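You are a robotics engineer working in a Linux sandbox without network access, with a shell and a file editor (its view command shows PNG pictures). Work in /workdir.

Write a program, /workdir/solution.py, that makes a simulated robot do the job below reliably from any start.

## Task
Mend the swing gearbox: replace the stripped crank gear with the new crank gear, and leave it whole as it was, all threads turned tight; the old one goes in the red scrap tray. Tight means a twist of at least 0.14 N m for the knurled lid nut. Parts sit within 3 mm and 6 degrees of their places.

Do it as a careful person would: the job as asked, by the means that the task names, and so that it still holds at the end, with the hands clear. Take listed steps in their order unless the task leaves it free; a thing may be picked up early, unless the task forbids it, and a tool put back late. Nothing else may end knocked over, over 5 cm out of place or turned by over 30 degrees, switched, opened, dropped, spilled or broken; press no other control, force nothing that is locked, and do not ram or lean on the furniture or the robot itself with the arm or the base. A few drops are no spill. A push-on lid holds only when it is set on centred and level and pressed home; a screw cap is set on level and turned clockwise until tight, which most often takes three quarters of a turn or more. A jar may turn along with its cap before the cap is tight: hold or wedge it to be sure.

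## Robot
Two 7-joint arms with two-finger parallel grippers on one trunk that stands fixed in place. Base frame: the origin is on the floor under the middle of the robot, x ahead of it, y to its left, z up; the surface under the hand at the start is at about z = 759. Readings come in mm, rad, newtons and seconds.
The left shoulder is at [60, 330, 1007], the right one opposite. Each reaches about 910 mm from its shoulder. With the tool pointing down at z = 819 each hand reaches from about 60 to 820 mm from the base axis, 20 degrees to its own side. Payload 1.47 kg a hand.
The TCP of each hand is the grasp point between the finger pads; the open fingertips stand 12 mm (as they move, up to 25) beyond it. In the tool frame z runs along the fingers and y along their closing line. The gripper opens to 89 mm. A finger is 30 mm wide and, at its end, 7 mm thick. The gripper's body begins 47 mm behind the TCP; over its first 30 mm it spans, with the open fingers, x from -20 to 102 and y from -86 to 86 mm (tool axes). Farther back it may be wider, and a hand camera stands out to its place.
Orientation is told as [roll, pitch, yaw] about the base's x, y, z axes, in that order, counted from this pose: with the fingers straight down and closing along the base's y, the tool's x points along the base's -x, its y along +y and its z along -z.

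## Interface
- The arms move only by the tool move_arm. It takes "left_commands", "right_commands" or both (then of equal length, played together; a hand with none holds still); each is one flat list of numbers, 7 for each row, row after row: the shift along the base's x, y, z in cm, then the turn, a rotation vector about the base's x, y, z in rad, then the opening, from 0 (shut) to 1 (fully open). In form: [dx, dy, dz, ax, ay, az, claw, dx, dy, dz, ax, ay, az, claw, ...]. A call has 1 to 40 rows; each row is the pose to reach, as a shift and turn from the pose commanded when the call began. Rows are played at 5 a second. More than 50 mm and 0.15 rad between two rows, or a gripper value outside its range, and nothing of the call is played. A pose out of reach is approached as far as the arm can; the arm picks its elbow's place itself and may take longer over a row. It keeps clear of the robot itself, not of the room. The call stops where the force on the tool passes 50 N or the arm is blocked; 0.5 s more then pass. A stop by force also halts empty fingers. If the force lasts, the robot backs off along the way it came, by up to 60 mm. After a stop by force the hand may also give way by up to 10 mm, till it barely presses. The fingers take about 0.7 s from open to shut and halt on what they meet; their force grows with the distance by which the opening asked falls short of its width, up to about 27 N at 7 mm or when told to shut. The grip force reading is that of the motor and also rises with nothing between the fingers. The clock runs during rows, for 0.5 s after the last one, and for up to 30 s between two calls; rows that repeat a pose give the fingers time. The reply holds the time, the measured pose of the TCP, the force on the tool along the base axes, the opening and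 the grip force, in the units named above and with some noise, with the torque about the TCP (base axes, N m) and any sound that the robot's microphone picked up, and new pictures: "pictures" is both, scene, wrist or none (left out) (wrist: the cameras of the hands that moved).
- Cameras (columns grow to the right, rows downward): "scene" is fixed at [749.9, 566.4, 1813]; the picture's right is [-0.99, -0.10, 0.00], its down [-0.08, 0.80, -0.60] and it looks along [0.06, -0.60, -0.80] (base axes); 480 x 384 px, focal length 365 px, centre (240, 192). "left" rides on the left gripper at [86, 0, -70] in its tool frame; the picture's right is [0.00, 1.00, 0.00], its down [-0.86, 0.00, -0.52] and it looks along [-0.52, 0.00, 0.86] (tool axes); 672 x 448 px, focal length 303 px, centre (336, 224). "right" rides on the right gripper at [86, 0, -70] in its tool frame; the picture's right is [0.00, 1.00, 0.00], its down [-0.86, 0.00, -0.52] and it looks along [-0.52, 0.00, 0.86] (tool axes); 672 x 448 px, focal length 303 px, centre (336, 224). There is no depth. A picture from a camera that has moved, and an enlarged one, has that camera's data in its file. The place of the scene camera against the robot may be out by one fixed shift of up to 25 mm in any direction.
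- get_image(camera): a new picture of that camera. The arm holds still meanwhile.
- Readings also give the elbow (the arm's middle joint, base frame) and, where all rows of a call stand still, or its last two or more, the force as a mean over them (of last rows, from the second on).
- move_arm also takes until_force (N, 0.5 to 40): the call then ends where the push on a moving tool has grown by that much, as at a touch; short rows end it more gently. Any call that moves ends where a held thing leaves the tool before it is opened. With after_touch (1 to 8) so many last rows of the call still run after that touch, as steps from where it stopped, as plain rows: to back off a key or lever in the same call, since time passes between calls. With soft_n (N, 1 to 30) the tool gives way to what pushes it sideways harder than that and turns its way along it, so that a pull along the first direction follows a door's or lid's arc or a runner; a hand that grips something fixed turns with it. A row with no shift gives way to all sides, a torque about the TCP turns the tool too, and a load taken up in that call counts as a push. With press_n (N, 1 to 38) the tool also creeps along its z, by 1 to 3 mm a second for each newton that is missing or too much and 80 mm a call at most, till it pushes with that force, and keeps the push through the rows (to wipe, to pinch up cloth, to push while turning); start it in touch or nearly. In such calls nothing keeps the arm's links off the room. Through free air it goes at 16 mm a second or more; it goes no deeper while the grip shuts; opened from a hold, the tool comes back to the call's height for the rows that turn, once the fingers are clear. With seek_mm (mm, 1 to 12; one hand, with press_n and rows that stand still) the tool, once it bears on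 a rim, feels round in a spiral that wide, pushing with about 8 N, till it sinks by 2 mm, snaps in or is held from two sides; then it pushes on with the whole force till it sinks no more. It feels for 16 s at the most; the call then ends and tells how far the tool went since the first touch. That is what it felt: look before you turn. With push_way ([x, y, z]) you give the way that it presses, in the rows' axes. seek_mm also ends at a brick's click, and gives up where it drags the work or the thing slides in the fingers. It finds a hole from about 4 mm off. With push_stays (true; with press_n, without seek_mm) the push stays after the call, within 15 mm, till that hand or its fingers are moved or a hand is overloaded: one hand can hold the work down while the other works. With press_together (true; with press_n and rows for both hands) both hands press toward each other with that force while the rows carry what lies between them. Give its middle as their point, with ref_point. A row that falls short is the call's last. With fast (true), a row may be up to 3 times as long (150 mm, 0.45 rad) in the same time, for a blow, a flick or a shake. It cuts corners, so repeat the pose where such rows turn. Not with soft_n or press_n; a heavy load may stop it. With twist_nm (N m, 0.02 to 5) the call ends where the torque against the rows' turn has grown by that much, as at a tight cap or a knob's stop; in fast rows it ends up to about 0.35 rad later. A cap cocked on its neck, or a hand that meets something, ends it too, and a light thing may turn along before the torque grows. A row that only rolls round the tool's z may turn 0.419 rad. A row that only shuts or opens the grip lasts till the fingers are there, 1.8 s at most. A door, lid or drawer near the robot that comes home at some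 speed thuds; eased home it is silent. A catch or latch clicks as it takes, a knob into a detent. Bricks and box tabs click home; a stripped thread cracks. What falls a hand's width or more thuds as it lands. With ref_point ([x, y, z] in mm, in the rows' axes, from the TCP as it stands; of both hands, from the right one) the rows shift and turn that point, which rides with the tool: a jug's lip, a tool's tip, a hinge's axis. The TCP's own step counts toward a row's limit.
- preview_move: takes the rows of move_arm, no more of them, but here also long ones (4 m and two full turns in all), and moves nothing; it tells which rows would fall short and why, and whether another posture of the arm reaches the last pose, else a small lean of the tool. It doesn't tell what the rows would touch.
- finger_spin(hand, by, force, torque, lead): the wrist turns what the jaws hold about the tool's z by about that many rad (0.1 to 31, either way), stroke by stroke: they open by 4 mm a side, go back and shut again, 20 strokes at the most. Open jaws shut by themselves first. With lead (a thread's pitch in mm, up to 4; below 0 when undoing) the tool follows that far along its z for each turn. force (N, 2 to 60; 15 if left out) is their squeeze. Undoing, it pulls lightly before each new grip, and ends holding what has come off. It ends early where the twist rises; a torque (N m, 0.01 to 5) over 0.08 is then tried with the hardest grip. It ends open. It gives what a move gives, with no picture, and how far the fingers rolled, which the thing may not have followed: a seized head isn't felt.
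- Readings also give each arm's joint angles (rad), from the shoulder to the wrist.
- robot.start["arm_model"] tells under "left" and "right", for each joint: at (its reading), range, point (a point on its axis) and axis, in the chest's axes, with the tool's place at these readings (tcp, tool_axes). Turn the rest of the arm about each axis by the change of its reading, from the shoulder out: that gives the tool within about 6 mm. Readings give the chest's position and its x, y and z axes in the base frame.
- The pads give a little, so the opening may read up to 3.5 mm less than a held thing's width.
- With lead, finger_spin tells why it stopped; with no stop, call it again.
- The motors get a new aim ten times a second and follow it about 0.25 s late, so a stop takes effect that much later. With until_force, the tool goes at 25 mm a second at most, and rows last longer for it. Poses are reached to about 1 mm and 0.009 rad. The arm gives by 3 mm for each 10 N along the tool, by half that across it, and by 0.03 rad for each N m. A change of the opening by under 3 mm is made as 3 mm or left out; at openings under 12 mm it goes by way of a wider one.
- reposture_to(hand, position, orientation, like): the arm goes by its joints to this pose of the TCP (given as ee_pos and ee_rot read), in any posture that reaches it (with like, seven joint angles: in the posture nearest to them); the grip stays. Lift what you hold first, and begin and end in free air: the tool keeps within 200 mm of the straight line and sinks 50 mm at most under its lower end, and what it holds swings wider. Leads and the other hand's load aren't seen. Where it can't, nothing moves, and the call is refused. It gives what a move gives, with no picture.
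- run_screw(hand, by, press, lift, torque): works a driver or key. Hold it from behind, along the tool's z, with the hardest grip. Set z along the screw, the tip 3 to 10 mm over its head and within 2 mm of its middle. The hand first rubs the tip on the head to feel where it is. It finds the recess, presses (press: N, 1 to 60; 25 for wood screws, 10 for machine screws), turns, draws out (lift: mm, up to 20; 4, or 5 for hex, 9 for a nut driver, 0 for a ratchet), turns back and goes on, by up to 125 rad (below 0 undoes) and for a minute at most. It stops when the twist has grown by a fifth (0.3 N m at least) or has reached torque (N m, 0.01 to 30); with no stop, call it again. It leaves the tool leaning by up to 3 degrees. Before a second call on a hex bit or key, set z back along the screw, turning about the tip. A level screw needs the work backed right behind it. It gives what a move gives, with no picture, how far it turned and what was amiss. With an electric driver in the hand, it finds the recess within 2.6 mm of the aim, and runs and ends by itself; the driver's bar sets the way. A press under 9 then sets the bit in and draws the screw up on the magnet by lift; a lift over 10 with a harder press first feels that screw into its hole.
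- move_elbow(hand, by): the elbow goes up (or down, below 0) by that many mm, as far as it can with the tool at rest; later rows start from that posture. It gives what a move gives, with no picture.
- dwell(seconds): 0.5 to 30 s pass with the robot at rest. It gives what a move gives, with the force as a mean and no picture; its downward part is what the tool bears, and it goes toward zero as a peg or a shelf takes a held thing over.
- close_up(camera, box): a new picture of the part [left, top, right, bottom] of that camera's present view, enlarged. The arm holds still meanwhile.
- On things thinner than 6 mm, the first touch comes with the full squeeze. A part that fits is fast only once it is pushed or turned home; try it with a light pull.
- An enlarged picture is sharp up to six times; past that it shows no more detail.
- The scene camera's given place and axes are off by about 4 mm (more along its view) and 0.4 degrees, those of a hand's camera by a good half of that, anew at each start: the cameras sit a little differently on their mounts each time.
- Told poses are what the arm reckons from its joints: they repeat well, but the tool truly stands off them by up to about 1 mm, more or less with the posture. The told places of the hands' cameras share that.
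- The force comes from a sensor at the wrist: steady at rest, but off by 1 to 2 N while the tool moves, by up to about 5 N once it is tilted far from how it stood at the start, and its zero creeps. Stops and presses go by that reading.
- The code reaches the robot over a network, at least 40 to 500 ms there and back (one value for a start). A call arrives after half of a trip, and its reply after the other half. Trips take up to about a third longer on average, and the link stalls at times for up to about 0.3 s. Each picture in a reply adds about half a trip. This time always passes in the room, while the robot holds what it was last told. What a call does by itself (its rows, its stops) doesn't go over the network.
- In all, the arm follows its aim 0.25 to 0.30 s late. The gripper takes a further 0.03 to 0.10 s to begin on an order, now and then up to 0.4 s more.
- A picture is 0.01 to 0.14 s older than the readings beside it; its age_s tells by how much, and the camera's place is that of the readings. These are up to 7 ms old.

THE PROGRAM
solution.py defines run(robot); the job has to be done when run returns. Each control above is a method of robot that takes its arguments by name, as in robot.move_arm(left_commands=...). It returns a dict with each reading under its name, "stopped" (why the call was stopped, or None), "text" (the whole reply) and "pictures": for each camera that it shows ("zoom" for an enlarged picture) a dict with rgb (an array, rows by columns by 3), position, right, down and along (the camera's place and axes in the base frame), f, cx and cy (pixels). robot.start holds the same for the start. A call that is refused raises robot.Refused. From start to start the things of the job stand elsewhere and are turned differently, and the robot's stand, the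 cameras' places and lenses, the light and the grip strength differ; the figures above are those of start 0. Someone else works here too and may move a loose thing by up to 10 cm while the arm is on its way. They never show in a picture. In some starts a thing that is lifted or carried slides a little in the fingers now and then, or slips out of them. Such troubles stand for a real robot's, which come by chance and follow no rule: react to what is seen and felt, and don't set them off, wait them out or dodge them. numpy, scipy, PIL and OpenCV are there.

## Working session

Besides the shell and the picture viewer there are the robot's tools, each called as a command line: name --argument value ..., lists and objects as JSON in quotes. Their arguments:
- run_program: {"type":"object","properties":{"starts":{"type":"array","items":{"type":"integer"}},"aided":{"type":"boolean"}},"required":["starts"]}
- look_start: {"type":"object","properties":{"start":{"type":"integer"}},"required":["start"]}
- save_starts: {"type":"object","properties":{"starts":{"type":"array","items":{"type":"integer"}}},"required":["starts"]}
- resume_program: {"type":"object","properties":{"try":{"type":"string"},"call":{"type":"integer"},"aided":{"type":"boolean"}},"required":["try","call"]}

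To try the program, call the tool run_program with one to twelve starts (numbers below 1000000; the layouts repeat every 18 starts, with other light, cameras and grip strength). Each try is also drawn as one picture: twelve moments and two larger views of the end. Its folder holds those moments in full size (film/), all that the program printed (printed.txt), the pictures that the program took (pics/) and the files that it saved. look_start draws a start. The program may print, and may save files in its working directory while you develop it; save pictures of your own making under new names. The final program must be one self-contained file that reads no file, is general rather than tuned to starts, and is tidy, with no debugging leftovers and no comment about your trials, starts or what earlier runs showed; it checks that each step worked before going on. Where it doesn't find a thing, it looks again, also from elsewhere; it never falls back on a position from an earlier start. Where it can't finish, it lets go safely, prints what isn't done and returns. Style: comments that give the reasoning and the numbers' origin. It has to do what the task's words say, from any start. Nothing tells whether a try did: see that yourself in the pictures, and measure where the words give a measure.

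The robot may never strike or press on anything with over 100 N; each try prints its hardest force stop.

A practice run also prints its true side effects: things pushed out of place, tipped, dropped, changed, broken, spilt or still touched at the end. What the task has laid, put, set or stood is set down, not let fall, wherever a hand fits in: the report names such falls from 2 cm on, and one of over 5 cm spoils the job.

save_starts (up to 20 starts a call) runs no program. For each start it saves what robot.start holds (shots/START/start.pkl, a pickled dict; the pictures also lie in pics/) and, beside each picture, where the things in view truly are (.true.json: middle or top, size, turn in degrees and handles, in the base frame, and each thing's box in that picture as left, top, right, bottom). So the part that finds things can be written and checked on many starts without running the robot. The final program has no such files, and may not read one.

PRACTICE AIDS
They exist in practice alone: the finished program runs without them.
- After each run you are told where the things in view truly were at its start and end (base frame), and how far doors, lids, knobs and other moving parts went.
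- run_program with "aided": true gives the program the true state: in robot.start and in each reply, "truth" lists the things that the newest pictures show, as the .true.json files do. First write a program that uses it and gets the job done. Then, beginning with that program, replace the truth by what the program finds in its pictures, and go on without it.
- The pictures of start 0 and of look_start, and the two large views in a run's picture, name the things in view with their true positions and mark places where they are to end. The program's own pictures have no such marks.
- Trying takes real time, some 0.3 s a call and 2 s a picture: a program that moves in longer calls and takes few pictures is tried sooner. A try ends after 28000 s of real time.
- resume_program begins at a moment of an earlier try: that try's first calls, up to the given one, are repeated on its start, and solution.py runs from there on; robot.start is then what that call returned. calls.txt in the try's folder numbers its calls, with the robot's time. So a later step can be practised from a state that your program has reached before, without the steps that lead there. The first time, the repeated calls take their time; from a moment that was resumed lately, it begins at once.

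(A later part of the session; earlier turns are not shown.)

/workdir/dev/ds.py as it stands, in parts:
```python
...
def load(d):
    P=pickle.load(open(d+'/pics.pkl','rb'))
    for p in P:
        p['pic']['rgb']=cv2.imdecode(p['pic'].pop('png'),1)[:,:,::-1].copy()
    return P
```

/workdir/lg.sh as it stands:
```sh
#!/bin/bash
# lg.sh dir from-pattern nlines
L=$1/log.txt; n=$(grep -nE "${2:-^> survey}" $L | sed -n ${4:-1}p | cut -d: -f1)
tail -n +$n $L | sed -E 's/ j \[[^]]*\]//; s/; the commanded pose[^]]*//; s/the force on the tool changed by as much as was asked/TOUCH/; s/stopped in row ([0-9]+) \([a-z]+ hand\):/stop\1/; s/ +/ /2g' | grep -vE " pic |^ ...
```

run_program --starts '[55,56,57,58,59,60,61,62,63]' --aided true

```text
start 55: the program ran to its end; ended at 757 s after 210 calls; force stops 0; side effects: none; picture: runs/044_start55/film.png
truly, at the start (base frame, mm): new crank gear middle [674.0, 15.0, 772.0], turned -141.0 degrees; gearbox lid middle [610.0, -142.0, 823.0], turned -90.0 degrees; knurled lid nut middle [610.0, -105.0, 841.0], turned -90.0 degrees; swing knob middle [608.0, -163.0, 847.0], turned -90.0 degrees; swing scrap top [511.0, -113.0, 763.0], turned -101.0 degrees; red scrap tray middle [511.0, -113.0, 771.0], turned -101.0 degrees
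truly, at the end (base frame, mm): new crank gear middle [608.0, -136.0, 812.0], turned -155.0 degrees; gearbox lid middle [610.0, -142.0, 823.0], turned -90.0 degrees; knurled lid nut middle [610.0, -105.0, 841.0], turned -53.0 degrees; swing knob middle [608.0, -163.0, 847.0], turned -90.0 degrees; stripped crank gear middle [515.0, -114.0, 776.0], turned -75.0 degrees; swing scrap top [511.0, -113.0, 763.0], turned -101.0 degrees
truly, parts that move: press ram slides from 0 (shut) to 44 (open) mm: -0 at the start, -0 to -0 on the way, -0 at the end; press lever turns from 0 (shut) to 115 (open) degrees: -0 at the start, -0 to -0 on the way, -0 at the end
The gearbox is mended.
calls 210 clock 756.9 cpu 33

start 56: the program ran to its end; ended at 571 s after 192 calls; force stops 0; side effects: none; picture: runs/044_start56/film.png
truly, at the start (base frame, mm): new crank gear middle [439.0, -19.0, 772.0], turned 96.0 degrees; gearbox lid middle [510.0, -42.0, 823.0], turned -90.0 degrees; knurled lid nut middle [510.0, -5.0, 841.0], turned -90.0 degrees; swing knob middle [508.0, -63.0, 847.0], turned -90.0 degrees; swing scrap top [484.0, 135.0, 763.0], turned -69.0 degrees; red scrap tray middle [484.0, 135.0, 771.0], turned -69.0 degrees
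truly, at the end (base frame, mm): new crank gear middle [508.0, -36.0, 812.0], turned 37.0 degrees; gearbox lid middle [511.0, -41.0, 823.0], turned -90.0 degrees; knurled lid nut middle [510.0, -5.0, 841.0], turned -26.0 degrees; swing knob middle [508.0, -63.0, 847.0], turned -74.0 degrees; stripped crank gear middle [485.0, 132.0, 776.0], turned -90.0 degrees; swing scrap top [484.0, 135.0, 763.0], turned -69.0 degrees
truly, parts that move: press ram slides from 0 (shut) to 44 (open) mm: -0 at the start, -0 to -0 on the way, -0 at the end; press lever turns from 0 (shut) to 115 (open) degrees: -0 at the start, -0 to -0 on the way, -0 at the end
The gearbox is mended.
calls 192 clock 570.6 cpu 32

start 57: the program ran to its end; ended at 586 s after 199 calls; force stops 0; side effects: none; picture: runs/044_start57/film.png
truly, at the start (base frame, mm): new crank gear middle [597.0, 90.0, 772.0], turned 138.0 degrees; gearbox lid middle [510.0, -92.0, 823.0], turned -90.0 degrees; knurled lid nut middle [510.0, -55.0, 841.0], turned -90.0 degrees; swing knob middle [508.0, -113.0, 847.0], turned -90.0 degrees; swing scrap top [502.0, 58.0, 763.0], turned 92.0 degrees; red scrap tray middle [502.0, 58.0, 771.0], turned 92.0 degrees
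truly, at the end (base frame, mm): new crank gear middle [508.0, -86.0, 812.0], turned -178.0 degrees; worm wheel middle [508.0, -113.0, 812.0], turned -105.0 degrees; gearbox lid middle [510.0, -93.0, 823.0], turned -90.0 degrees; knurled lid nut middle [510.0, -55.0, 841.0], turned -104.0 degrees; swing knob middle [508.0, -113.0, 847.0], turned -99.0 degrees; stripped crank gear middle [504.0, 58.0, 776.0], turned -90.0 degrees; swing scrap top [502.0, 58.0, 763.0], turned 92.0 degrees
truly, parts that move: press ram slides from 0 (shut) to 44 (open) mm: -0 at the start, -0 to -0 on the way, -0 at the end
The gearbox is mended.
calls 199 clock 585.4 cpu 31

start 58: the program ran to its end; ended at 725 s after 216 calls; force stops 0; side effects: none; picture: runs/044_start58/film.png
truly, at the start (base frame, mm): new crank gear middle [519.0, -99.0, 772.0], turned -85.0 degrees; gearbox lid middle [610.0, -142.0, 823.0], turned -90.0 degrees; knurled lid nut middle [610.0, -105.0, 841.0], turned -90.0 degrees; swing knob middle [608.0, -163.0, 847.0], turned -90.0 degrees; swing scrap top [572.0, 39.0, 763.0], turned 8.0 degrees; red scrap tray middle [572.0, 39.0, 771.0], turned 8.0 degrees
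truly, at the end (base frame, mm): new crank gear middle [608.0, -136.0, 812.0], turned -98.0 degrees; gearbox lid middle [610.0, -142.0, 823.0], turned -90.0 degrees; knurled lid nut middle [610.0, -105.0, 841.0], turned 114.0 degrees; swing knob middle [608.0, -163.0, 847.0], turned -91.0 degrees; stripped crank gear middle [571.0, 37.0, 776.0], turned -90.0 degrees; swing scrap top [572.0, 39.0, 763.0], turned 8.0 degrees
truly, parts that move: press ram slides from 0 (shut) to 44 (open) mm: -0 at the start, -0 to -0 on the way, -0 at the end; press lever turns from 0 (shut) to 115 (open) degrees: -0 at the start, -0 to -0 on the way, -0 at the end
unscrew the lid nut: it slipped out of the fingers; trying again
screw the lid nut tight: the lid nut is not where it was; trying again
The gearbox is mended.
calls 216 clock 725.0 cpu 56

start 59: the program ran to its end; ended at 596 s after 194 calls; force stops 0; side effects: none; picture: runs/044_start59/film.png
truly, at the start (base frame, mm): new crank gear middle [468.0, 399.0, 772.0], turned 22.0 degrees; gearbox lid middle [567.0, 437.0, 823.0], turned -45.0 degrees; knurled lid nut middle [541.0, 463.0, 841.0], turned -45.0 degrees; swing knob middle [580.0, 421.0, 847.0], turned -45.0 degrees; swing scrap top [428.0, 561.0, 763.0], turned 173.0 degrees; red scrap tray middle [428.0, 561.0, 771.0], turned 173.0 degrees
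truly, at the end (base frame, mm): new crank gear middle [562.0, 440.0, 812.0], turned 22.0 degrees; worm wheel middle [580.0, 421.0, 812.0], turned -46.0 degrees; gearbox lid middle [568.0, 437.0, 823.0], turned -45.0 degrees; knurled lid nut middle [541.0, 463.0, 841.0], turned -50.0 degrees; swing knob middle [580.0, 421.0, 847.0], turned -44.0 degrees; stripped crank gear middle [433.0, 561.0, 776.0], turned -46.0 degrees; swing scrap top [428.0, 561.0, 763.0], turned 173.0 degrees; red scrap tray middle [428.0, 561.0, 771.0], turned 173.0 degrees
truly, parts that move: press ram slides from 0 (shut) to 44 (open) mm: -0 at the start, -0 to -0 on the way, -0 at the end; left front guard clip turns from 0 (shut) to 90 (open) degrees: 90 at the start, 90 to 90 on the way, 90 at the end
The gearbox is mended.
calls 194 clock 595.8 cpu 33

start 60: the program ran to its end; ended at 397 s after 181 calls; force stops 0; side effects: none; picture: runs/044_start60/film.png
truly, at the start (base frame, mm): new crank gear middle [515.0, 15.0, 772.0], turned -98.0 degrees; gearbox lid middle [610.0, -42.0, 823.0], turned -90.0 degrees; knurled lid nut middle [610.0, -5.0, 841.0], turned -90.0 degrees; swing knob middle [608.0, -63.0, 847.0], turned -90.0 degrees; swing scrap top [604.0, 146.0, 763.0], turned -51.0 degrees; red scrap tray middle [604.0, 146.0, 771.0], turned -51.0 degrees
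truly, at the end (base frame, mm): new crank gear middle [515.0, 15.0, 772.0], turned -98.0 degrees; gearbox lid middle [610.0, -42.0, 823.0], turned -90.0 degrees; knurled lid nut middle [610.0, -5.0, 841.0], turned -90.0 degrees; swing knob middle [522.0, -94.0, 773.0], turned -105.0 degrees; swing scrap top [604.0, 146.0, 763.0], turned -51.0 degrees
truly, parts that move: press ram slides from 0 (shut) to 44 (open) mm: -0 at the start, -0 to -0 on the way, -0 at the end
unscrew the lid nut: the lid nut is caught; trying again
unscrew the lid nut: the lid nut is caught; trying again
unscrew the lid nut: the lid nut is caught; trying again
unscrew the lid nut: the lid nut is caught; trying again
unscrew the lid nut: the lid nut is caught; trying again
unscrew the lid nut: the lid nut is caught; trying again
unscrew the lid nut: the lid nut is caught; trying again
Giving up: it went wrong too often. Not done: unscrew the lid nut; lift the lid off; lift the worm wheel out; put the stripped gear into the scrap tray; fit the new crank gear; fit the worm wheel; fit the lid; screw the lid nut tight; push the knob home.
calls 181 clock 396.8 cpu 98

start 61: the program ran to its end; ended at 1929 s after 272 calls; force stops 0; side effects: none; picture: runs/044_start61/film.png
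truly, at the start (base frame, mm): new crank gear middle [633.0, 100.0, 772.0], turned 24.0 degrees; gearbox lid middle [560.0, -92.0, 823.0], turned -90.0 degrees; knurled lid nut middle [560.0, -55.0, 841.0], turned -90.0 degrees; swing knob middle [558.0, -113.0, 847.0], turned -90.0 degrees; swing scrap top [501.0, 36.0, 763.0], turned -87.0 degrees; red scrap tray middle [501.0, 36.0, 771.0], turned -87.0 degrees
truly, at the end (base frame, mm): gearbox lid middle [560.0, -92.0, 823.0], turned -90.0 degrees; knurled lid nut middle [560.0, -55.0, 841.0], turned -157.0 degrees; swing knob middle [558.0, -113.0, 847.0], turned 105.0 degrees; stripped crank gear middle [502.0, 37.0, 776.0], turned -90.0 degrees; swing scrap top [501.0, 36.0, 763.0], turned -87.0 degrees
truly, parts that move: press ram slides from 0 (shut) to 44 (open) mm: -0 at the start, -0 to -0 on the way, -0 at the end
screw the lid nut tight: the lid nut is not fast; trying again
screw the lid nut tight: the nut has not come off its thread; trying again
screw the lid nut tight: the nut has not come off its thread; trying again
The gearbox is mended.
calls 272 clock 1929.3 cpu 53

start 62: the program ran to its end; ended at 449 s after 178 calls; force stops 0; side effects: none; picture: runs/044_start62/film.png
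truly, at the start (base frame, mm): new crank gear middle [699.0, 95.0, 772.0], turned -138.0 degrees; gearbox lid middle [610.0, -42.0, 823.0], turned -90.0 degrees; knurled lid nut middle [610.0, -5.0, 841.0], turned -90.0 degrees; swing knob middle [608.0, -63.0, 847.0], turned -90.0 degrees; swing scrap top [586.0, 112.0, 763.0], turned 53.0 degrees; red scrap tray middle [586.0, 112.0, 771.0], turned 53.0 degrees
truly, at the end (base frame, mm): new crank gear middle [699.0, 95.0, 772.0], turned -138.0 degrees; gearbox lid middle [610.0, -42.0, 823.0], turned -90.0 degrees; knurled lid nut middle [610.0, -5.0, 841.0], turned -90.0 degrees; swing knob middle [608.0, -63.0, 847.0], turned -91.0 degrees; swing scrap top [586.0, 112.0, 763.0], turned 53.0 degrees
truly, parts that move: press ram slides from 0 (shut) to 44 (open) mm: -0 at the start, -0 to -0 on the way, -0 at the end
find the gearbox, the tray and the new gear: the lid nut does not show on the gearbox; trying again
pull the knob off: the knob is caught; trying again
pull the knob off: the knob is caught; trying again
pull the knob off: the knob is caught; trying again
pull the knob off: the knob is caught; trying again
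pull the knob off: the knob is caught; trying again
pull the knob off: the knob is caught; trying again
pull the knob off: the knob is caught; trying again
Giving up: it went wrong too often. Not done: pull the knob off; unscrew the lid nut; lift the lid off; lift the worm wheel out; put the stripped gear into the scrap tray; fit the new crank gear; fit the worm wheel; fit the lid; screw the lid nut tight; push the knob home.
calls 178 clock 449.3 cpu 96

start 63: the program ran to its end; ended at 641 s after 208 calls; force stops 0; side effects: none; picture: runs/044_start63/film.png
truly, at the start (base frame, mm): new crank gear middle [589.0, 42.0, 772.0], turned 131.0 degrees; gearbox lid middle [660.0, -92.0, 823.0], turned -90.0 degrees; knurled lid nut middle [660.0, -55.0, 841.0], turned -90.0 degrees; swing knob middle [658.0, -113.0, 847.0], turned -90.0 degrees; swing scrap top [563.0, -89.0, 763.0], turned 180.0 degrees; red scrap tray middle [563.0, -89.0, 771.0], turned 180.0 degrees
truly, at the end (base frame, mm): new crank gear middle [658.0, -86.0, 812.0], turned 116.0 degrees; gearbox lid middle [660.0, -91.0, 823.0], turned -90.0 degrees; knurled lid nut middle [660.0, -55.0, 841.0], turned -52.0 degrees; swing knob middle [658.0, -113.0, 847.0], turned -105.0 degrees; stripped crank gear middle [575.0, -87.0, 776.0], turned -90.0 degrees; swing scrap top [563.0, -89.0, 763.0], turned 180.0 degrees
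truly, parts that move: press ram slides from 0 (shut) to 44 (open) mm: -0 at the start, -0 to -0 on the way, -0 at the end
The gearbox is mended.
calls 208 clock 640.6 cpu 32
```

```bash
cd /workdir && ./lg.sh runs/044_start60 "^> take_off lid nut" 50 | cut -c1-260
```

```text
> take_off lid nut 
 > plain_way lid nut 
 < plain_way <[ 0. 0. 32.] yaw 0 lean 0> 0.0s 
 > take lid nut <[ 0. 0. 32.] yaw 0 lean 0> [36,21.30] 
  #40 t100.6 l 7r <[611.4 -2.7 908.3] yaw -89 lean 0> F [0.1 0.2 0.2] w 36.0 e 198 
   judge inspect lid nut 1.75 <[610. -6.6 830.9] hd -90 tilt 0.0> ERR [ 0.05 -1.65 -0.1 ]
  #42 t102.0 l 2r <[608.9 -7.1 892.3] yaw -90 lean 0> F [ 0.1 -0.2 0. ] w 36.0 e 196 
  #43 t103.4 l 4r <[610.4 -6.4 893.2] yaw -90 lean 0> F [-0.2 0. 0.6] w 36.0 e 194 
  #44 t104.8 l 4r <[610.4 -6.3 892.9] yaw -90 lean 0> F [ 0.1 0. -0.1] w 36.0 e 194 
  #45 t107.7 l 12r <[609.4 -6.8 863.1] yaw -90 lean 0> F [ 0.1 -0.2 0.1] w 36.0 e 189 {'until_force': 5} 
  #46 t109.1 l 3r <[609.8 -6.7 863.2] yaw -90 lean 0> F [ 0.8 -0.2 0.3] w 21.2 e 190 
  #47 t111.0 l 5r <[609.9 -6.7 863.3] yaw -90 lean 0> F [0.7 0. 0.1] w 21.2 e 190 {'until_force': 16} ["stop5 TOUCH]
  > let_go lid nut None 
   #48 t112.4 l 3r <[609.9 -6.7 863.3] yaw -90 lean 0> F [0. 0. 0.5] w 36.4 e 190 
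   #49 t113.5 l 2r <[609.1 -6.4 908.8] yaw -90 lean 0> F [ 0.3 -0.1 -0.2] w 36.4 e 200 
 ! take Setback('the lid nut is caught')
! take_off Setback('the lid nut is caught')
> take_off lid nut 
 > find lid nut 
  #50 t115.5 l 6r <[ 610.1 135.2 1049.2] yaw -90 lean 0> F [ 0.3 0.2 -0.3] w 88.9 e 251 
  #52 t117.1 l 4r <[ 610.9 9. 1048.2] yaw -90 lean 0> F [0.2 0.1 0.4] w 88.9 e 197 
  #54 t118.6 l 4r <[ 566.5 -78.6 1043.1] yaw -90 lean 11> F [ 0.2 -0.1 0.1] w 88.9 e 239 
  #56 t124.9 l 5r <[613.9 -11.7 916.8] yaw -91 lean 0> F [0.3 0.1 0.2] w 88.9 e 193 
  #58 t129.0 l 17r <[613. -11.7 917.6] yaw 148 lean 0> F [0.1 0.2 0.4] w 88.9 e 196 
  #60 t133.1 l 17r <[612.1 -12.6 916.8] yaw 28 lean 0> F [-0.1 0. 0.1] w 88.9 e 187 
  recognise lid nut [611.17 -5.12 841.9 ] 1.63 <[609.4 -4.8 833.6] hd 0 tilt 0.5> ERR [-0.53 0.16 2.64]
 < find None 12.9s 
 > plain_way lid nut 
 < plain_way <[ 0. 0. 32.] yaw 0 lean 0> 0.0s 
 > take lid nut <[ 0. 0. 32.] yaw 0 lean 0> [36,21.30] 
  #62 t148.4 l 32r <[610. -4.9 907.4] yaw -90 lean 0> F [ 0.2 0.1 -0.2] w 35.6 e 199 
   judge inspect lid nut 1.79 <[610. -6.3 830.9] hd -90 tilt 0.0> ERR [ 0.04 -1.28 -0.1 ]
  #64 t149.8 l 2r <[610.1 -6.4 893.6] yaw -89 lean 0> F [ 0.1 -0.1 0.3] w 35.6 e 194 
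  #65 t151.2 l 4r <[609.8 -6.2 892.4] yaw -90 lean 0> F [0. 0.2 0.1] w 35.6 e 195 
  #66 t152.5 l 4r <[609.9 -6.3 892.3] yaw -90 lean 0> F [ 0. 0.1 -0.1] w 35.6 e 195 
  #67 t153.9 l 4r <[609.8 -6.3 893.6] yaw -90 lean 0> F [-0.2 -0.4 0.2] w 35.6 e 195 
  #68 t156.9 l 12r <[610.3 -6.1 863. ] yaw -90 lean 0> F [0.1 0. 0. ] w 35.6 e 189 {'until_force': 5} 
  #69 t158.3 l 3r <[610.1 -6.1 863.1] yaw -90 lean 0> F [-0.7 -0.2 0.7] w 21.2 e 189 
  #70 t160.0 l 5r <[610.1 -6.1 863.2] yaw -90 lean 0> F [ 0.1 -0.4 0.2] w 21.2 e 189 {'until_force': 16} ["stop5 TOUCH]
  > let_go lid nut None 
   #71 t161.4 l 3r <[610.1 -6.1 863.1] yaw -90 lean 0> F [-0.1 0.1 0.2] w 36.4 e 189 
   #72 t162.5 l 2r <[610.1 -6.1 908.6] yaw -90 lean 0> F [-0.1 0. -0.2] w 36.4 e 198 
 ! take Setback('the lid nut is caught')
! take_off Setback('the lid nut is caught')
> take_off lid nut 
 > find lid nut 
  #73 t164.4 l 6r <[ 609.5 134.8 1049. ] yaw -90 lean 0> F [-0.5 -0.2 0.1] w 88.9 e 251 
  #75 t166.0 l 4r <[ 610.7 9.5 1048. ] yaw -90 lean 0> F [ 0. -0.1 0.4] w 88.9 e 197 
  #77 t167.6 l 4r <[ 567.1 -78.8 1043.9] yaw -89 lean 12> F [ 0.1 -0.2 0.1] w 88.9 e 238 
  #79 t173.2 l 5r <[610.8 -11.8 911.3] yaw -92 lean 0> F [ 0.3 -0.4 0.1] w 88.9 e 196 
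```

```bash
cd /workdir && ./lg.sh runs/044_start62 "^> survey" 100 | grep -vE "^ *#[0-9]+ t.*r <.*w 8[89]" | cut -c1-230
```

```text
> survey 
 > first_sight 
 < first_sight [<[606. -40. 759.] hd -87 tilt 0.0>,[v,v]] 1.3s 
 > withdraw right 
 > measure_gearbox [v,v,v] {'rise': 20}
  judge measure_gearbox knob 1.26 <[608.7 -61.5 834.8] hd 0 tilt 0.0> ERR [0.7 1.46 1.78]
  judge measure_gearbox lid nut 1.37 <[610.7 -4.2 832.8] hd 0 tilt 0.0> ERR [0.72 0.77 1.79]
 > touch_bench 
  #14 t42.5 l 38r <[530.4 -70.7 800.1] yaw -90 lean 0> F [-0.1 0. 0.2] w 0.0 e 189 
  #15 t44.5 l 9r <[530.4 -71.1 789.4] yaw -90 lean 0> F [-0.4 -0.1 -0.1] w 0.0 e 185 {'until_force': 3} ["stop6 TOUCH]
  #16 t45.7 l 6r <[530.3 -71.3 788.6] yaw -90 lean 0> F [-0.4 -0.3 -0.4] w 0.0 e 185 {'until_force': 3} ["stop2 TOUCH]
 < touch_bench 764.30 0.1s 
 > measure_gearbox [v,v,v] {'rise': 0}
  judge measure_gearbox knob 0.84 <[608.2 -62.3 838.3] hd 0 tilt 0.0> ERR [0.18 0.69 5.3 ]
  judge measure_gearbox lid nut 0.74 <[610.4 -2.5 836.3] hd 0 tilt 0.0> ERR [0.39 2.47 5.3 ]
 ! measure_gearbox Setback('the lid nut does not show on the gearbox')
! survey Setback('the lid nut does not show on the gearbox')
> survey 
 > first_sight 
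 < first_sight [<[606. -40. 759.] hd -87 tilt 0.0>,[v,v]] 1.2s 
 > withdraw right 
 > measure_gearbox [v,v,v] {'rise': 20}
  judge measure_gearbox knob 1.23 <[609.3 -61.6 834.5] hd 0 tilt 0.0> ERR [1.25 1.36 1.51]
  judge measure_gearbox lid nut 1.32 <[611.1 -4.3 832.6] hd 0 tilt 0.0> ERR [1.1 0.66 1.63]
 > touch_bench 
  #30 t81.9 l 38r <[531.2 -71.3 799.2] yaw -90 lean 0> F [-0.2 -0.4 0.1] w 0.0 e 188 
  #31 t83.5 l 9r <[531.2 -71.3 793. ] yaw -90 lean 0> F [-0.7 0. 0.4] w 0.0 e 186 {'until_force': 3} ["stop4 TOUCH]
  #32 t84.8 l 7r <[531.2 -71.2 793. ] yaw -90 lean 0> F [-1.2 0.3 0.5] w 0.0 e 186 {'until_force': 3} ["stop2 TOUCH]
 < touch_bench 760.57 0.1s 
 > measure_gearbox [v,v,v] {'rise': 0}
  judge measure_gearbox knob 1.24 <[609.3 -61.7 834.6] hd 0 tilt 0.0> ERR [1.26 1.34 1.57]
  judge measure_gearbox lid nut 1.32 <[611.1 -4.3 832.6] hd 0 tilt 0.0> ERR [1.07 0.67 1.57]
 > find_tray [v,v,v] 
  > fit_tray [v,v,v] [556.19 110.26 768.57] [0. 0.17 0.35 0.52 0.7 0.87 1.05 1.22 1.4 1.57 1.75 1.92 
   judge <genexpr> scrap tray 1.39 <[587. 113.4 760.6] hd 54 tilt 0.0> ERR [0.96 1.37 2.07]
   judge <genexpr> scrap tray 0.90 <[580.3 123.9 760.6] hd 144 tilt 0.0> ERR [-5.66 11.92 2.07]
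  < fit_tray True 0.7s 
 > find new crank gear [v,v,v] 
  #33 t89.1 l 3r <[531.6 -71. 880. ] yaw -90 lean 0> F [-0.2 0. 0.1] w 0.0 e 212 
  recognise new crank gear [701.19 86.51 768.57] 1.56 <[699.6 96.4 760.3] hd -12 tilt 0.3> ERR [0.59 1.37 1.33]
 < find None 11.1s 
< survey None 18.9s 
> take_off knob 
 > plain_way knob 
 < plain_way <[ 0. 0. 35.] yaw 0 lean 0> 0.0s 
 > take knob <[ 0. 0. 35.] yaw 0 lean 0> [40,22] 
  #40 t120.3 l 31r <[609.2 -62.4 914.7] yaw -90 lean 1> F [-0.2 0. 0.7] w 40.5 e 165 
   judge inspect knob 1.67 <[608.7 -62.4 834.6] hd -90 tilt 0.0> ERR [0.73 0.6 1.57]
  #42 t122.3 l 2r <[608.3 -62.5 899.7] yaw -90 lean 0> F [-0.3 -0.2 0.3] w 40.5 e 161 
  #43 t125.6 l 12r <[608.3 -62.2 870.2] yaw -90 lean 0> F [-0.4 -0.2 0.2] w 40.5 e 156 {'until_force': 5} 
  #44 t127.5 l 3r <[608.2 -61.8 870.5] yaw -90 lean 0> F [-0.4 0.4 1. ] w 21.9 e 159 
  #45 t129.5 l 8r <[608.2 -61.8 870.5] yaw -90 lean 0> F [ 0.3 -0.1 -0.3] w 21.9 e 159 {'until_force': 16} ["stop6 TOUCH]
  > let_go knob None 
   #46 t131.2 l 3r <[608.2 -61.8 870.5] yaw -90 lean 0> F [-0.3 -0.2 0.5] w 40.5 e 159 
   #47 t132.6 l 3r <[608.8 -61.6 916.3] yaw -90 lean 0> F [-0.2 0.3 0.4] w 40.5 e 165 
 ! take Setback('the knob is caught')
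! take_off Setback('the knob is caught')
> take_off knob 
 > find knob 
  recognise knob [611.19 -58.49 853.57] 1.77 <[609.4 -61.8 835.2] hd 125 tilt 1.7> ERR [1.64 0.89 2.24]
 < find None 11.6s 
 > plain_way knob 
 < plain_way <[ 0. 0. 35.] yaw 0 lean 0> 0.0s 
 > take knob <[ 0. 0. 35.] yaw 0 lean 0> [40,22] 
  #60 t170.0 l 32r <[608.9 -62.4 912. ] yaw -90 lean 0> F [-0.5 -0.1 0. ] w 39.6 e 164 
   judge inspect knob 1.82 <[608.7 -63.7 832.6] hd -90 tilt 0.0> ERR [ 0.72 -0.7 -0.43]
  #62 t172.0 l 2r <[609.2 -63.9 897.2] yaw -90 lean 0> F [-0.5 0.1 -0.2] w 39.6 e 159 
  #63 t173.6 l 4r <[608.9 -63.3 897.8] yaw -90 lean 0> F [-0.4 -0.3 0.1] w 39.6 e 162 
  #64 t176.9 l 12r <[608.6 -63.8 867.9] yaw -90 lean 0> F [-0.2 -0.2 0.3] w 39.6 e 158 {'until_force': 5} 
  #65 t178.5 l 3r <[608.4 -63.9 867.9] yaw -90 lean 0> F [-0.8 0. 0.6] w 21.9 e 158 
  #66 t180.4 l 9r <[608.4 -63.8 868. ] yaw -90 lean 0> F [-0.1 -0.4 0.3] w 21.9 e 158 {'until_force': 16} ["stop5 TOUCH]
  > let_go knob None 
   #67 t182.1 l 3r <[608.4 -63.8 868. ] yaw -90 lean 0> F [-0.3 -0.2 0.4] w 40.0 e 158 
   #68 t183.4 l 2r <[608.6 -63.2 913.8] yaw -90 lean 0> F [-0.5 -0.2 0. ] w 40.0 e 164 
 ! take Setback('the knob is caught')
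! take_off Setback('the knob is caught')
> take_off knob 
```

```bash
cd /workdir && ./lg.sh runs/044_start61 "> insert lid nut" 70 | cut -c1-330
```

```text
 > insert lid nut <[560.5 -55.2 831.3] hd -90 tilt 0.0> 
  #162 t454.9 l 2r <[626.7 32.9 825.8] yaw -75 lean 0> F [ 0.4 0.7 -0.8] w 22.1 e 181 
  #163 t457.1 l 7r <[560.2 -55.2 892.4] yaw -90 lean 0> F [ 0.4 0.5 -0.7] w 22.1 e 208 
   judge inspect lid nut 1.39 <[560.6 -55.3 860.5] hd -105 tilt 1.0> ERR [ 0.61 -1.09 0.5 ]
  #165 t460.1 l 7r <[560.7 -55.2 876.1] yaw -90 lean 0> F [ 0.6 0.6 -0.8] w 22.1 e 204 {'until_force': 3} 
  #166 t461.7 l 4r <[559.8 -55.1 876.6] yaw -90 lean 0> F [ 0.6 0.2 -0.6] w 22.1 e 205 
  #167 t463.3 l 4r <[560.5 -54.9 875.8] yaw -90 lean 0> F [ 0.4 0.6 -0.8] w 22.1 e 204 
  #168 t465.0 l 4r <[560.4 -55.2 876.4] yaw -90 lean 0> F [ 0.5 0.6 -0.6] w 22.1 e 203 
  #169 t466.9 l 7r <[560.3 -55.4 867. ] yaw -90 lean 0> F [ 0.8 0.3 -0.1] w 22.1 e 201 {'until_force': 3} ["stop6 TOUCH]
  #170 t468.3 l 4r <[560.2 -55.5 866.9] yaw -90 lean 0> F [1.4 0.4 0.6] w 22.1 e 201 {'until_force': 3} ["stop3 TOUCH]
 > tighten 
  #171 t532.8 l 0r <[560.7 -55.1 864.9] yaw -40 lean 1> F [ 0.4 0.9 -0.5] w 34.0 e 182 {'by': 30, 'lead': 0.8, 'force': 25, 'torque': 0.25} ['fingers rolled: 21.118', 'strokes: 7']
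  #172 t608.1 l 0r <[560.5 -55.2 865.1] yaw 162 lean 1> F [ 0.8 0. -0.7] w 33.7 e 205 {'by': 30, 'lead': 0.8, 'force': 25, 'torque': 0.25} ['fingers rolled: 12.165', 'strokes: 8']
  #173 t675.1 l 0r <[559.5 -54.7 865.3] yaw 156 lean 1> F [ 0.6 0.5 -0.2] w 32.7 e 206 {'by': 30, 'lead': 0.8, 'force': 25, 'torque': 0.25} ['fingers rolled: 10.437', 'strokes: 8']
  #174 t745.0 l 0r <[560.3 -55.1 865.6] yaw -37 lean 1> F [ 0.6 0.9 -0.6] w 33.3 e 183 {'by': 30, 'lead': 0.8, 'force': 25, 'torque': 0.25} ['fingers rolled: 15.9', 'strokes: 8']
  #175 t809.0 l 0r <[560.3 -54.8 866.5] yaw -36 lean 1> F [ 0.6 0.2 -0.5] w 34.0 e 186 {'by': 30, 'lead': 0.8, 'force': 25, 'torque': 0.25} ['fingers rolled: 15.708', 'strokes: 6']
  #176 t872.6 l 0r <[560.5 -54.9 866.5] yaw -35 lean 1> F [ 0.6 0.3 -0.4] w 34.0 e 185 {'by': 30, 'lead': 0.8, 'force': 25, 'torque': 0.25} ['fingers rolled: 15.708', 'strokes: 6']
  #177 t948.4 l 0r <[560.2 -54.3 866.5] yaw 88 lean 1> F [0.8 0.5 0. ] w 33.7 e 202 {'by': 30, 'lead': 0.8, 'force': 25, 'torque': 0.25} ['fingers rolled: 13.596', 'strokes: 7']
  #178 t1013.6 l 0r <[560.3 -54.9 866.4] yaw 109 lean 1> F [0.4 0.5 0.1] w 32.7 e 203 {'by': 30, 'lead': 0.8, 'force': 25, 'torque': 0.25} ['fingers rolled: 10.105', 'strokes: 8']
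 < tighten False 0.2s 
 > let_go lid nut <[560.5 -55.2 831.3] hd -90 tilt 0.0> 
  #179 t1015.1 l 3r <[560.3 -54.9 866.4] yaw 109 lean 1> F [0.4 0.5 0.1] w 36.0 e 203 
  #180 t1016.5 l 2r <[559.6 -54.1 911.4] yaw 109 lean 1> F [ 0.8 0.3 -0.2] w 36.0 e 214 
 #181 t1021.7 l 22r <[560.8 -54.8 908. ] yaw -90 lean 0> F [ 0.8 0.1 -0.4] w 36.0 e 211 
  judge inspect lid nut 1.47 <[560.8 -55.5 831.5] hd -90 tilt 1.4> ERR [ 0.59 -0.34 0.49]
! put_on Setback('the lid nut is not fast')
> put_on lid nut 
 > plain_way lid nut 
 < plain_way <[ 0. 0. 32.] yaw 0 lean 0> 0.0s 
 > take lid nut <[ 0. 0. 32.] yaw 0 lean 0> [36,21.30] 
  #183 t1023.8 l 2r <[560.7 -55.3 908.7] yaw -90 lean 1> F [ 1.3 0.1 -0.3] w 36.0 e 209 
   judge inspect lid nut 1.47 <[560.3 -55.3 831.3] hd -90 tilt 0.0> ERR [ 0.26 -0.27 0.3 ]
  #185 t1025.8 l 2r <[559.9 -55. 893.1] yaw -90 lean 0> F [ 1. 0.5 -0.1] w 36.0 e 208 
  #186 t1028.9 l 11r <[560.6 -55.1 863.3] yaw -90 lean 0> F [ 0.5 0.1 -0.1] w 36.0 e 201 {'until_force': 5} 
  #187 t1094.2 l 0r <[561.1 -56. 865.1] yaw -51 lean 1> F [ 0.7 0.4 -0.3] w 33.3 e 200 {'by': -30, 'lead': -0.8, 'force': 30} ['fingers rolled: -13.282', 'strokes: 6']
  #188 t1164.0 l 0r <[560.6 -54.8 866.6] yaw 164 lean 1> F [ 0.6 0.6 -0.1] w 33.3 e 204 {'by': -30, 'lead': -0.8, 'force': 30} ['fingers rolled: -9.477', 'strokes: 8', 'stopped: it turns too hard, or 
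  #189 t1165.4 l 3r <[560.6 -54.8 866.6] yaw 164 lean 1> F [ 0.8 0.2 -0.2] w 36.0 e 204 
 ! take Setback('the nut has not come off its thread')
! put_on Setback('the nut has not come off its thread')
> put_on lid nut 
 > plain_way lid nut 
  > find lid nut 
   #190 t1166.8 l 2r <[560.9 -55.3 885.9] yaw 164 lean 1> F [ 1.3 -0.1 -0.3] w 36.0 e 208 
   #191 t1170.6 l 15r <[ 560. 82.2 1049.6] yaw -90 lean 0> F [ 0.8 0. -0.1] w 88.8 e 267 
   #193 t1172.9 l 4r <[ 559.8 -43.2 1048.4] yaw -90 lean 0> F [ 0.4 0.2 -0.3] w 88.8 e 217 
   #195 t1175.0 l 4r <[ 519.6 -127.4 1043.4] yaw -90 lean 11> F [ 0.6 -0.3 0. ] w 88.8 e 240 
   #197 t1180.9 l 5r <[562.2 -46.3 922.7] yaw -97 lean 0> F [0.6 0.4 0. ] w 88.8 e 216 
   #199 t1185.4 l 16r <[562.4 -47.6 922.3] yaw 143 lean 0> F [0.8 0.1 0. ] w 88.8 e 214 
   #201 t1190.2 l 17r <[562.1 -47.1 922.2] yaw 22 lean 0> F [ 1.2 0.2 -0.2] w 88.8 e 204 
   recognise lid nut [560.18 -55.58 832.3 ] 1.50 <[560.1 -55.8 830. ] hd -97 tilt 0.9> ERR [ 0.22 -0.93 -0.98]
  < find None 9.9s 
 < plain_way <[ 0. 0. 32.] yaw 0 lean 0> 9.9s 
 > take lid nut <[ 0. 0. 32.] yaw 0 lean 0> [36,21.30] 
  #203 t1203.8 l 32r <[560.7 -56. 907.9] yaw -90 lean 0> F [ 1.1 0.3 -0.1] w 36.3 e 210 
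   judge inspect lid nut 1.46 <[560.3 -55.4 831.3] hd -90 tilt 0.0> ERR [ 0.34 -0.4 0.3 ]
  #205 t1206.0 l 2r <[560.5 -55.1 894.1] yaw -90 lean 0> F [ 1.3 0.3 -0.4] w 36.3 e 208 
  #206 t1207.7 l 4r <[560. -55.8 893.1] yaw -90 lean 0> F [1.1 0.5 0.3] w 36.3 e 208 
  #207 t1209.3 l 4r <[559.7 -55.5 893.6] yaw -90 lean 0> F [ 1.1 0.5 -0.1] w 36.3 e 208 
  #208 t1211.0 l 4r <[560.7 -54.9 893. ] yaw -90 lean 0> F [ 1. 0.4 -0.3] w 36.3 e 208 
  #209 t1214.1 l 11r <[560.5 -56.1 863.2] yaw -90 lean 0> F [0.6 0.3 0. ] w 36.3 e 201 {'until_force': 5} 
  #210 t1280.0 l 0r <[561.5 -56.6 866.1] yaw -51 lean 1> F [0.9 0.3 0.6] w 32.7 e 200 {'by': -30, 'lead': -0.8, 'force': 30} ['fingers rolled: -13.282', 'strokes: 6']
  #211 t1344.4 l 0r <[560.2 -54.5 866.7] yaw 72 lean 0> F [ 0.5 -0.2 0. ] w 32.7 e 198 {'by': -30, 'lead': -0.8, 'force': 30} ['fingers rolled: -4.695', 'strokes: 7', 'stopped: it turns too hard, or t
  #212 t1345.8 l 3r <[560.2 -54.5 866.8] yaw 73 lean 0> F [ 0.6 0.1 -0.1] w 35.6 e 198 
 ! take Setback('the nut has not come off its thread')
! put_on Setback('the nut has not come off its thread')
> put_on lid nut 
 > plain_way lid nut 
  > find lid nut 
   #213 t1347.2 l 2r <[560.1 -54.2 882.7] yaw 73 lean 0> F [ 0.8 0.3 -0.1] w 35.6 e 202 
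   #214 t1353.2 l 26r <[ 559.9 81.1 1049.7] yaw -90 lean 0> F [0.6 0.1 0.2] w 88.8 e 267 
```

```bash
cd /workdir && grep -E "'by': -?30" runs/044_start61/log.txt | sed -E 's/ +/ /g; s/\{[^}]*\}//' | cut -c1-330; echo; for s in 55 56 57 58 59 63; do grep -E "'by': -?30" runs/044_start$s/log.txt | sed -E 's/ +/ /g; s/\{[^}]*\}//; s/ j \[[^]]*\]//' | cut -c1-220; echo; done
```

```text
 #46 t196.6 l 0r <[560.2 -54.9 865. ] yaw -50 lean 0> F [ 0.4 0.4 -0.5] w 32.7 j [0.2 1.07 2.81] e 201  ['fingers rolled: -16.406', 'strokes: 6']
 #47 t240.5 l 0r <[560.4 -54. 871.6] yaw -50 lean 0> F [ 0.3 0.1 -0.9] w 21.1 j [0.2 1.1 2.81] e 201  ['fingers rolled: -9.425', 'strokes: 4', 'stopped: it has come off its thread and is still held']
 #171 t532.8 l 0r <[560.7 -55.1 864.9] yaw -40 lean 1> F [ 0.4 0.9 -0.5] w 34.0 j [-0.55 1.15 -2.89] e 182  ['fingers rolled: 21.118', 'strokes: 7']
 #172 t608.1 l 0r <[560.5 -55.2 865.1] yaw 162 lean 1> F [ 0.8 0. -0.7] w 33.7 j [-0.09 1.04 0.41] e 205  ['fingers rolled: 12.165', 'strokes: 8']
 #173 t675.1 l 0r <[559.5 -54.7 865.3] yaw 156 lean 1> F [ 0.6 0.5 -0.2] w 32.7 j [-0.11 1.03 0.31] e 206  ['fingers rolled: 10.437', 'strokes: 8']
 #174 t745.0 l 0r <[560.3 -55.1 865.6] yaw -37 lean 1> F [ 0.6 0.9 -0.6] w 33.3 j [-0.55 1.14 -2.83] e 183  ['fingers rolled: 15.9', 'strokes: 8']
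 #175 t809.0 l 0r <[560.3 -54.8 866.5] yaw -36 lean 1> F [ 0.6 0.2 -0.5] w 34.0 j [-0.53 1.12 -2.82] e 186  ['fingers rolled: 15.708', 'strokes: 6']
 #176 t872.6 l 0r <[560.5 -54.9 866.5] yaw -35 lean 1> F [ 0.6 0.3 -0.4] w 34.0 j [-0.53 1.13 -2.8 ] e 185  ['fingers rolled: 15.708', 'strokes: 6']
 #177 t948.4 l 0r <[560.2 -54.3 866.5] yaw 88 lean 1> F [0.8 0.5 0. ] w 33.7 j [-0.24 1.06 -0.82] e 202  ['fingers rolled: 13.596', 'strokes: 7']
 #178 t1013.6 l 0r <[560.3 -54.9 866.4] yaw 109 lean 1> F [0.4 0.5 0.1] w 32.7 j [-0.19 1.05 -0.47] e 203  ['fingers rolled: 10.105', 'strokes: 8']
 #187 t1094.2 l 0r <[561.1 -56. 865.1] yaw -51 lean 1> F [ 0.7 0.4 -0.3] w 33.3 j [0.21 1.07 2.79] e 200  ['fingers rolled: -13.282', 'strokes: 6']
 #188 t1164.0 l 0r <[560.6 -54.8 866.6] yaw 164 lean 1> F [ 0.6 0.6 -0.1] w 33.3 j [-0.1 1.06 0.44] e 204  ['fingers rolled: -9.477', 'strokes: 8', 'stopped: it turns too hard, or the strokes slip, at about 0.23 N m']
 #210 t1280.0 l 0r <[561.5 -56.6 866.1] yaw -51 lean 1> F [0.9 0.3 0.6] w 32.7 j [0.2 1.07 2.8 ] e 200  ['fingers rolled: -13.282', 'strokes: 6']
 #211 t1344.4 l 0r <[560.2 -54.5 866.7] yaw 72 lean 0> F [ 0.5 -0.2 0. ] w 32.7 j [-0.3 1.09 -1.05] e 198  ['fingers rolled: -4.695', 'strokes: 7', 'stopped: it turns too hard, or the strokes slip, at about 0.31 N m']
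 #231 t1460.0 l 0r <[560.7 -54.9 866.4] yaw -50 lean 0> F [ 0.7 0.3 -0.2] w 33.7 j [0.19 1.08 2.81] e 201  ['fingers rolled: -13.265', 'strokes: 6']
 #232 t1517.8 l 0r <[560.4 -54.8 873.3] yaw -51 lean 0> F [ 0.7 0.1 -0.5] w 21.1 j [0.19 1.09 2.81] e 203  ['fingers rolled: -12.566', 'strokes: 5', 'stopped: it has come off its thread and is still held']
 #241 t1593.0 l 0r <[560.3 -55. 866.7] yaw -41 lean 1> F [0.7 0.6 0.4] w 32.7 j [-0.55 1.14 -2.89] e 184  ['fingers rolled: 21.118', 'strokes: 7']
 #242 t1657.0 l 0r <[560.4 -54.7 867.5] yaw 3 lean 1> F [0.9 0.2 0.2] w 32.7 j [-0.43 1.1 -2.19] e 192  ['fingers rolled: 10.769', 'strokes: 7']
 #243 t1724.8 l 0r <[560.7 -54.8 867.5] yaw -35 lean 1> F [ 0.7 -0.2 0. ] w 32.7 j [-0.53 1.13 -2.81] e 185  ['fingers rolled: 16.406', 'strokes: 6']
 #244 t1788.8 l 0r <[560.3 -54.8 868.3] yaw -35 lean 1> F [0.6 0.9 0.3] w 32.7 j [-0.52 1.15 -2.8 ] e 184  ['fingers rolled: 12.566', 'strokes: 7']
 #245 t1865.8 l 0r <[560.5 -53.8 868.5] yaw -110 lean 1> F [0.9 0.1 0.3] w 33.3 j [0.1 1.06 1.82] e 205  ['fingers rolled: 11.188', 'strokes: 8', 'stopped: the twist at the wrist rose to the torque asked for']

 #45 t176.3 r 0r <[ 609.3 -104. 865.2] yaw -10 lean 1> F [-0.1 -0.4 -0.3] w 32.4 e 226  ['fingers rolled: -17.104', 'strokes: 6']
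 #46 t220.0 r 0r <[ 608.8 -104.6 871.7] yaw 30 lean 0> F [-0.3 -0.3 -0.9] w 21.2 e 220  ['fingers rolled: -10.123', 'strokes: 4', 'stopped: it has come off its thread and is still held']
 #181 t509.1 r 0r <[ 609.1 -104.2 861.6] yaw 19 lean 1> F [-0.2 -0.5 -0.1] w 33.5 e 222  ['fingers rolled: 20.071', 'strokes: 7']
 #182 t571.9 r 0r <[ 609.2 -103.6 859.1] yaw -137 lean 1> F [ 0.1 -0.6 0.2] w 33.1 e 225  ['fingers rolled: 9.46', 'strokes: 7']
 #183 t638.6 r 0r <[ 609.2 -104.3 856.7] yaw -110 lean 1> F [-0.3 -0.7 0. ] w 32.0 e 225  ['fingers rolled: 7.61', 'strokes: 8']
 #184 t702.9 r 0r <[ 610.1 -104. 857.2] yaw -139 lean 1> F [-0.1 -0.6 -0.1] w 32.4 e 225  ['fingers rolled: 9.233', 'strokes: 8']
 #185 t714.9 r 0r <[ 609.8 -103.9 857. ] yaw -148 lean 1> F [-0.5 -0.6 -0.4] w 32.4 e 225  ['fingers rolled: 0.017', 'strokes: 2', 'stopped: the twist at the wrist rose to the torque asked for']

 #40 t171.7 r 0r <[510.5 -5.1 865.3] yaw -0 lean 0> F [ 0.1 -0.2 0. ] w 32.5 e 249  ['fingers rolled: -17.279', 'strokes: 7']
 #41 t215.3 r 0r <[510.1 -5.4 872. ] yaw 19 lean 1> F [ 0.2 -0.1 -0.7] w 21.2 e 246  ['fingers rolled: -9.774', 'strokes: 4', 'stopped: it has come off its thread and is still held']
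 #169 t492.3 r 0r <[509.7 -5.2 864.2] yaw 49 lean 1> F [0.4 0. 0. ] w 32.5 e 250  ['fingers rolled: 19.548', 'strokes: 7']
 #170 t526.6 r 0r <[509.8 -4.5 862.9] yaw 121 lean 1> F [ 0.4 -0.1 -0.2] w 32.5 e 250  ['fingers rolled: 5.777', 'strokes: 4', 'stopped: the twist at the wrist rose to the torque asked for']

 #46 t185.0 l 0r <[509.4 -54.9 865.2] yaw -60 lean 0> F [ 0.1 -0.2 -0.2] w 32.3 e 231  ['fingers rolled: -16.232', 'strokes: 6']
 #47 t228.8 l 0r <[509.1 -55.1 870.6] yaw -60 lean 0> F [ 0.1 -0.5 -0.6] w 21.1 e 231  ['fingers rolled: -9.425', 'strokes: 4', 'stopped: it has come off its thread and is still held']
 #170 t493.5 l 0r <[509.6 -55.2 864.8] yaw -41 lean 1> F [-0.3 -0.7 -1.2] w 32.8 e 211  ['fingers rolled: 21.118', 'strokes: 7']
 #171 t527.2 l 0r <[509.4 -54.9 863.9] yaw 102 lean 0> F [ 0. -0.6 -1.2] w 33.6 e 228  ['fingers rolled: 4.503', 'strokes: 4', 'stopped: the twist at the wrist rose to the torque asked for']

 #44 t195.1 r 0r <[ 608.7 -103. 866.2] yaw -10 lean 0> F [ 0.4 -0.3 0. ] w 32.3 e 227  ['fingers rolled: -17.104', 'strokes: 6']
 #45 t239.7 r 0r <[ 608.7 -103.8 873.9] yaw 30 lean 1> F [ 0.2 -0.4 -0.5] w 21.3 e 222  ['fingers rolled: -10.123', 'strokes: 4', 'stopped: it has come off its thread and is still held']
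 #192 t635.5 r 0r <[ 608.5 -103. 861.5] yaw 19 lean 1> F [ 0. -0.5 0.6] w 32.3 e 225  ['fingers rolled: 20.071', 'strokes: 7']
 #193 t671.1 r 0r <[ 608.4 -102.9 859.9] yaw 110 lean 1> F [-0.4 -0.3 0.8] w 32.3 e 229  ['fingers rolled: 5.376', 'strokes: 4', 'stopped: the twist at the wrist rose to the torque asked for']

 #46 t186.9 l 0r <[541.1 463.2 865.3] yaw -6 lean 0> F [ 0. -0.1 0.2] w 32.4 e 273  ['fingers rolled: -16.406', 'strokes: 6']
 #47 t230.3 l 0r <[540.2 463.2 871. ] yaw -6 lean 0> F [ 0.3 0.1 -0.2] w 21.2 e 275  ['fingers rolled: -9.425', 'strokes: 4', 'stopped: it has come off its thread and is still held']
 #170 t514.3 l 0r <[541.1 463.1 863.4] yaw 34 lean 1> F [ 0.2 0.5 -0.1] w 32.4 e 274  ['fingers rolled: 20.595', 'strokes: 7']
 #171 t548.0 l 0r <[540.7 463.2 862.6] yaw 157 lean 0> F [ 0.3 0.3 -0.4] w 32.4 e 274  ['fingers rolled: 4.957', 'strokes: 4', 'stopped: the twist at the wrist rose to the torque asked for']

 #42 t183.3 r 0r <[659.8 -54.3 865.4] yaw -9 lean 1> F [-0.2 -0.2 0.4] w 32.5 e 173  ['fingers rolled: -17.104', 'strokes: 6']
 #43 t228.4 r 0r <[660.2 -54.5 871.6] yaw 11 lean 1> F [-0.1 -0.2 -0.3] w 21.1 e 168  ['fingers rolled: -9.774', 'strokes: 4', 'stopped: it has come off its thread and is still held']
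 #181 t550.3 r 0r <[660.1 -54.5 862.7] yaw 31 lean 1> F [ 0.1 -0.3 0.1] w 33.5 e 171  ['fingers rolled: 19.897', 'strokes: 7']
 #182 t584.9 r 0r <[660.5 -55. 860.1] yaw 123 lean 1> F [ 0. -0.1 0.4] w 32.5 e 175  ['fingers rolled: 5.393', 'strokes: 4', 'stopped: the twist at the wrist rose to the torque asked for']
```

```bash
cd /workdir && ./lg.sh runs/044_start60 "^> survey" 48 | grep -vE "^ *#[0-9]+ t.*r <.*w 8[89]" | cut -c1-230; python - <<'E'
import pickle,glob
for d in sorted(glob.glob('/workdir/runs/04[34]_*')):
    s=pickle.load(open(d+'/state.pkl','rb')); print(d[-8:],{k:v[1].round(1) for k,v in s['cal'].items() if v[1] is not None},s['frame'][0].round(1))
E
```

```text
> survey 
 > first_sight 
 < first_sight [<[606. -40. 759.] hd -87 tilt 0.0>,[v,v]] 1.4s 
 > withdraw right 
 > measure_gearbox [v,v,v] {'rise': 20}
  judge measure_gearbox knob 1.21 <[608.1 -62. 836.9] hd 0 tilt 0.0> ERR [0.12 1.04 3.92]
  judge measure_gearbox lid nut 1.36 <[609.6 -4.8 833.9] hd 0 tilt 0.0> ERR [-0.41 0.18 2.93]
 > touch_bench 
  #14 t38.5 l 38r <[529.8 -42.4 801.9] yaw -89 lean 0> F [0.2 0. 0.1] w 0.0 e 206 
  #15 t40.3 l 9r <[530.1 -42.6 791.3] yaw -89 lean 0> F [-0.2 0.1 0.3] w 0.0 e 202 {'until_force': 3} ["stop6 TOUCH]
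  #16 t42.0 l 6r <[529.6 -42. 783.2] yaw -90 lean 0> F [0.1 0. 0.7] w 0.0 e 200 {'until_force': 3} ["stop5 TOUCH]
  #17 t43.0 l 3r <[530. -42. 783.2] yaw -89 lean 0> F [-0.3 0.2 0.8] w 0.0 e 200 {'until_force': 3} ["stop2 TOUCH]
 < touch_bench 758.90 0.1s 
 > measure_gearbox [v,v,v] {'rise': 0}
  judge measure_gearbox knob 0.97 <[609.3 -61.4 832.9] hd 0 tilt 0.0> ERR [ 1.29 1.56 -0.1 ]
  judge measure_gearbox lid nut 0.83 <[610.9 -2.8 830.9] hd 0 tilt 0.0> ERR [ 0.95 2.18 -0.1 ]
 > find_tray [v,v,v] 
  > fit_tray [v,v,v] [624.92 111.13 766.9 ] [0. 0.17 0.35 0.52 0.7 0.87 1.05 1.22 1.4 1.57 1.75 1.92 
   judge <genexpr> scrap tray 1.43 <[605.3 145.7 758.9] hd 129 tilt 0.0> ERR [ 1.32 -0.35 0.4 ]
   judge <genexpr> scrap tray 0.70 <[603.3 131.9 758.9] hd 39 tilt 0.0> ERR [ -0.7 -14.08 0.4 ]
  < fit_tray True 0.6s 
 > find new crank gear [v,v,v] 
  #18 t47.2 l 4r <[530. -41. 877.5] yaw -89 lean 0> F [0. 0. 0.2] w 0.0 e 229 
  recognise new crank gear [506.17 8.63 766.9 ] 1.38 <[513.7 16.5 762.1] hd 0 tilt 1.1> ERR [-1.08 1.31 3.11]
 < find None 12.3s 
< survey None 20.6s 
> take_off knob 
 > plain_way knob 
 < plain_way <[ 0. 0. 35.] yaw 0 lean 0> 0.0s 
 > take knob <[ 0. 0. 35.] yaw 0 lean 0> [40,22] 
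  #25 t75.9 l 35r <[609.6 -61.4 912.5] yaw -90 lean 0> F [ 0. 0.6 -0.1] w 40.3 e 164 
   judge inspect knob 1.81 <[607.8 -64. 832.9] hd -90 tilt 0.0> ERR [-0.23 -1.05 -0.1 ]
  #27 t77.3 l 2r <[607.1 -63.4 898.7] yaw -90 lean 0> F [0. 0.1 0.1] w 40.3 e 164 
  #28 t78.7 l 4r <[608.3 -63.8 897.6] yaw -89 lean 0> F [0.1 0.3 0.2] w 40.3 e 162 
  #29 t80.0 l 4r <[608. -64.5 897.3] yaw -90 lean 0> F [0. 0.3 0.3] w 40.3 e 162 
  #30 t81.4 l 4r <[607.9 -64.1 899. ] yaw -90 lean 0> F [-0.1 0.2 0. ] w 40.3 e 162 
  #31 t84.4 l 12r <[607.7 -63.9 867.2] yaw -90 lean 0> F [-0.1 -0.1 0.2] w 40.3 e 158 {'until_force': 5} 
  #32 t86.0 l 3r <[607.9 -63.9 867.5] yaw -89 lean 0> F [0.6 0.1 0.4] w 22.0 e 158 
_start54 {'left': array([-3.3, -2.8,  2.3])} [611.3 -41.2 759.7]
_start55 {'right': array([ 2.6, -0.2, -3.4])} [ 608.3 -141.6  758.7]
_start56 {'right': array([ 1.1,  1.6, -3.4])} [509.7 -42.7 758.8]
_start57 {'left': array([1.8, 2. , 1.5])} [509.5 -93.3 758.9]
_start58 {'right': array([ 2.9, -1.8, -4.1])} [ 607.4 -140.5  758.6]
_start59 {'left': array([-0.1,  1.3,  0.3])} [566.6 437.2 759.4]
_start60 {'left': array([-2.1, -0.2,  4.8])} [611.2 -40.1 758.9]
_start61 {'left': array([ 3.1,  1.3, -0.8])} [560.2 -93.1 759.3]
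_start62 {'left': array([1.6, 0.1, 1.7])} [611.2 -41.  760.6]
_start63 {'right': array([ 0.2,  1.5, -4.5])} [660.8 -91.2 758.7]
```

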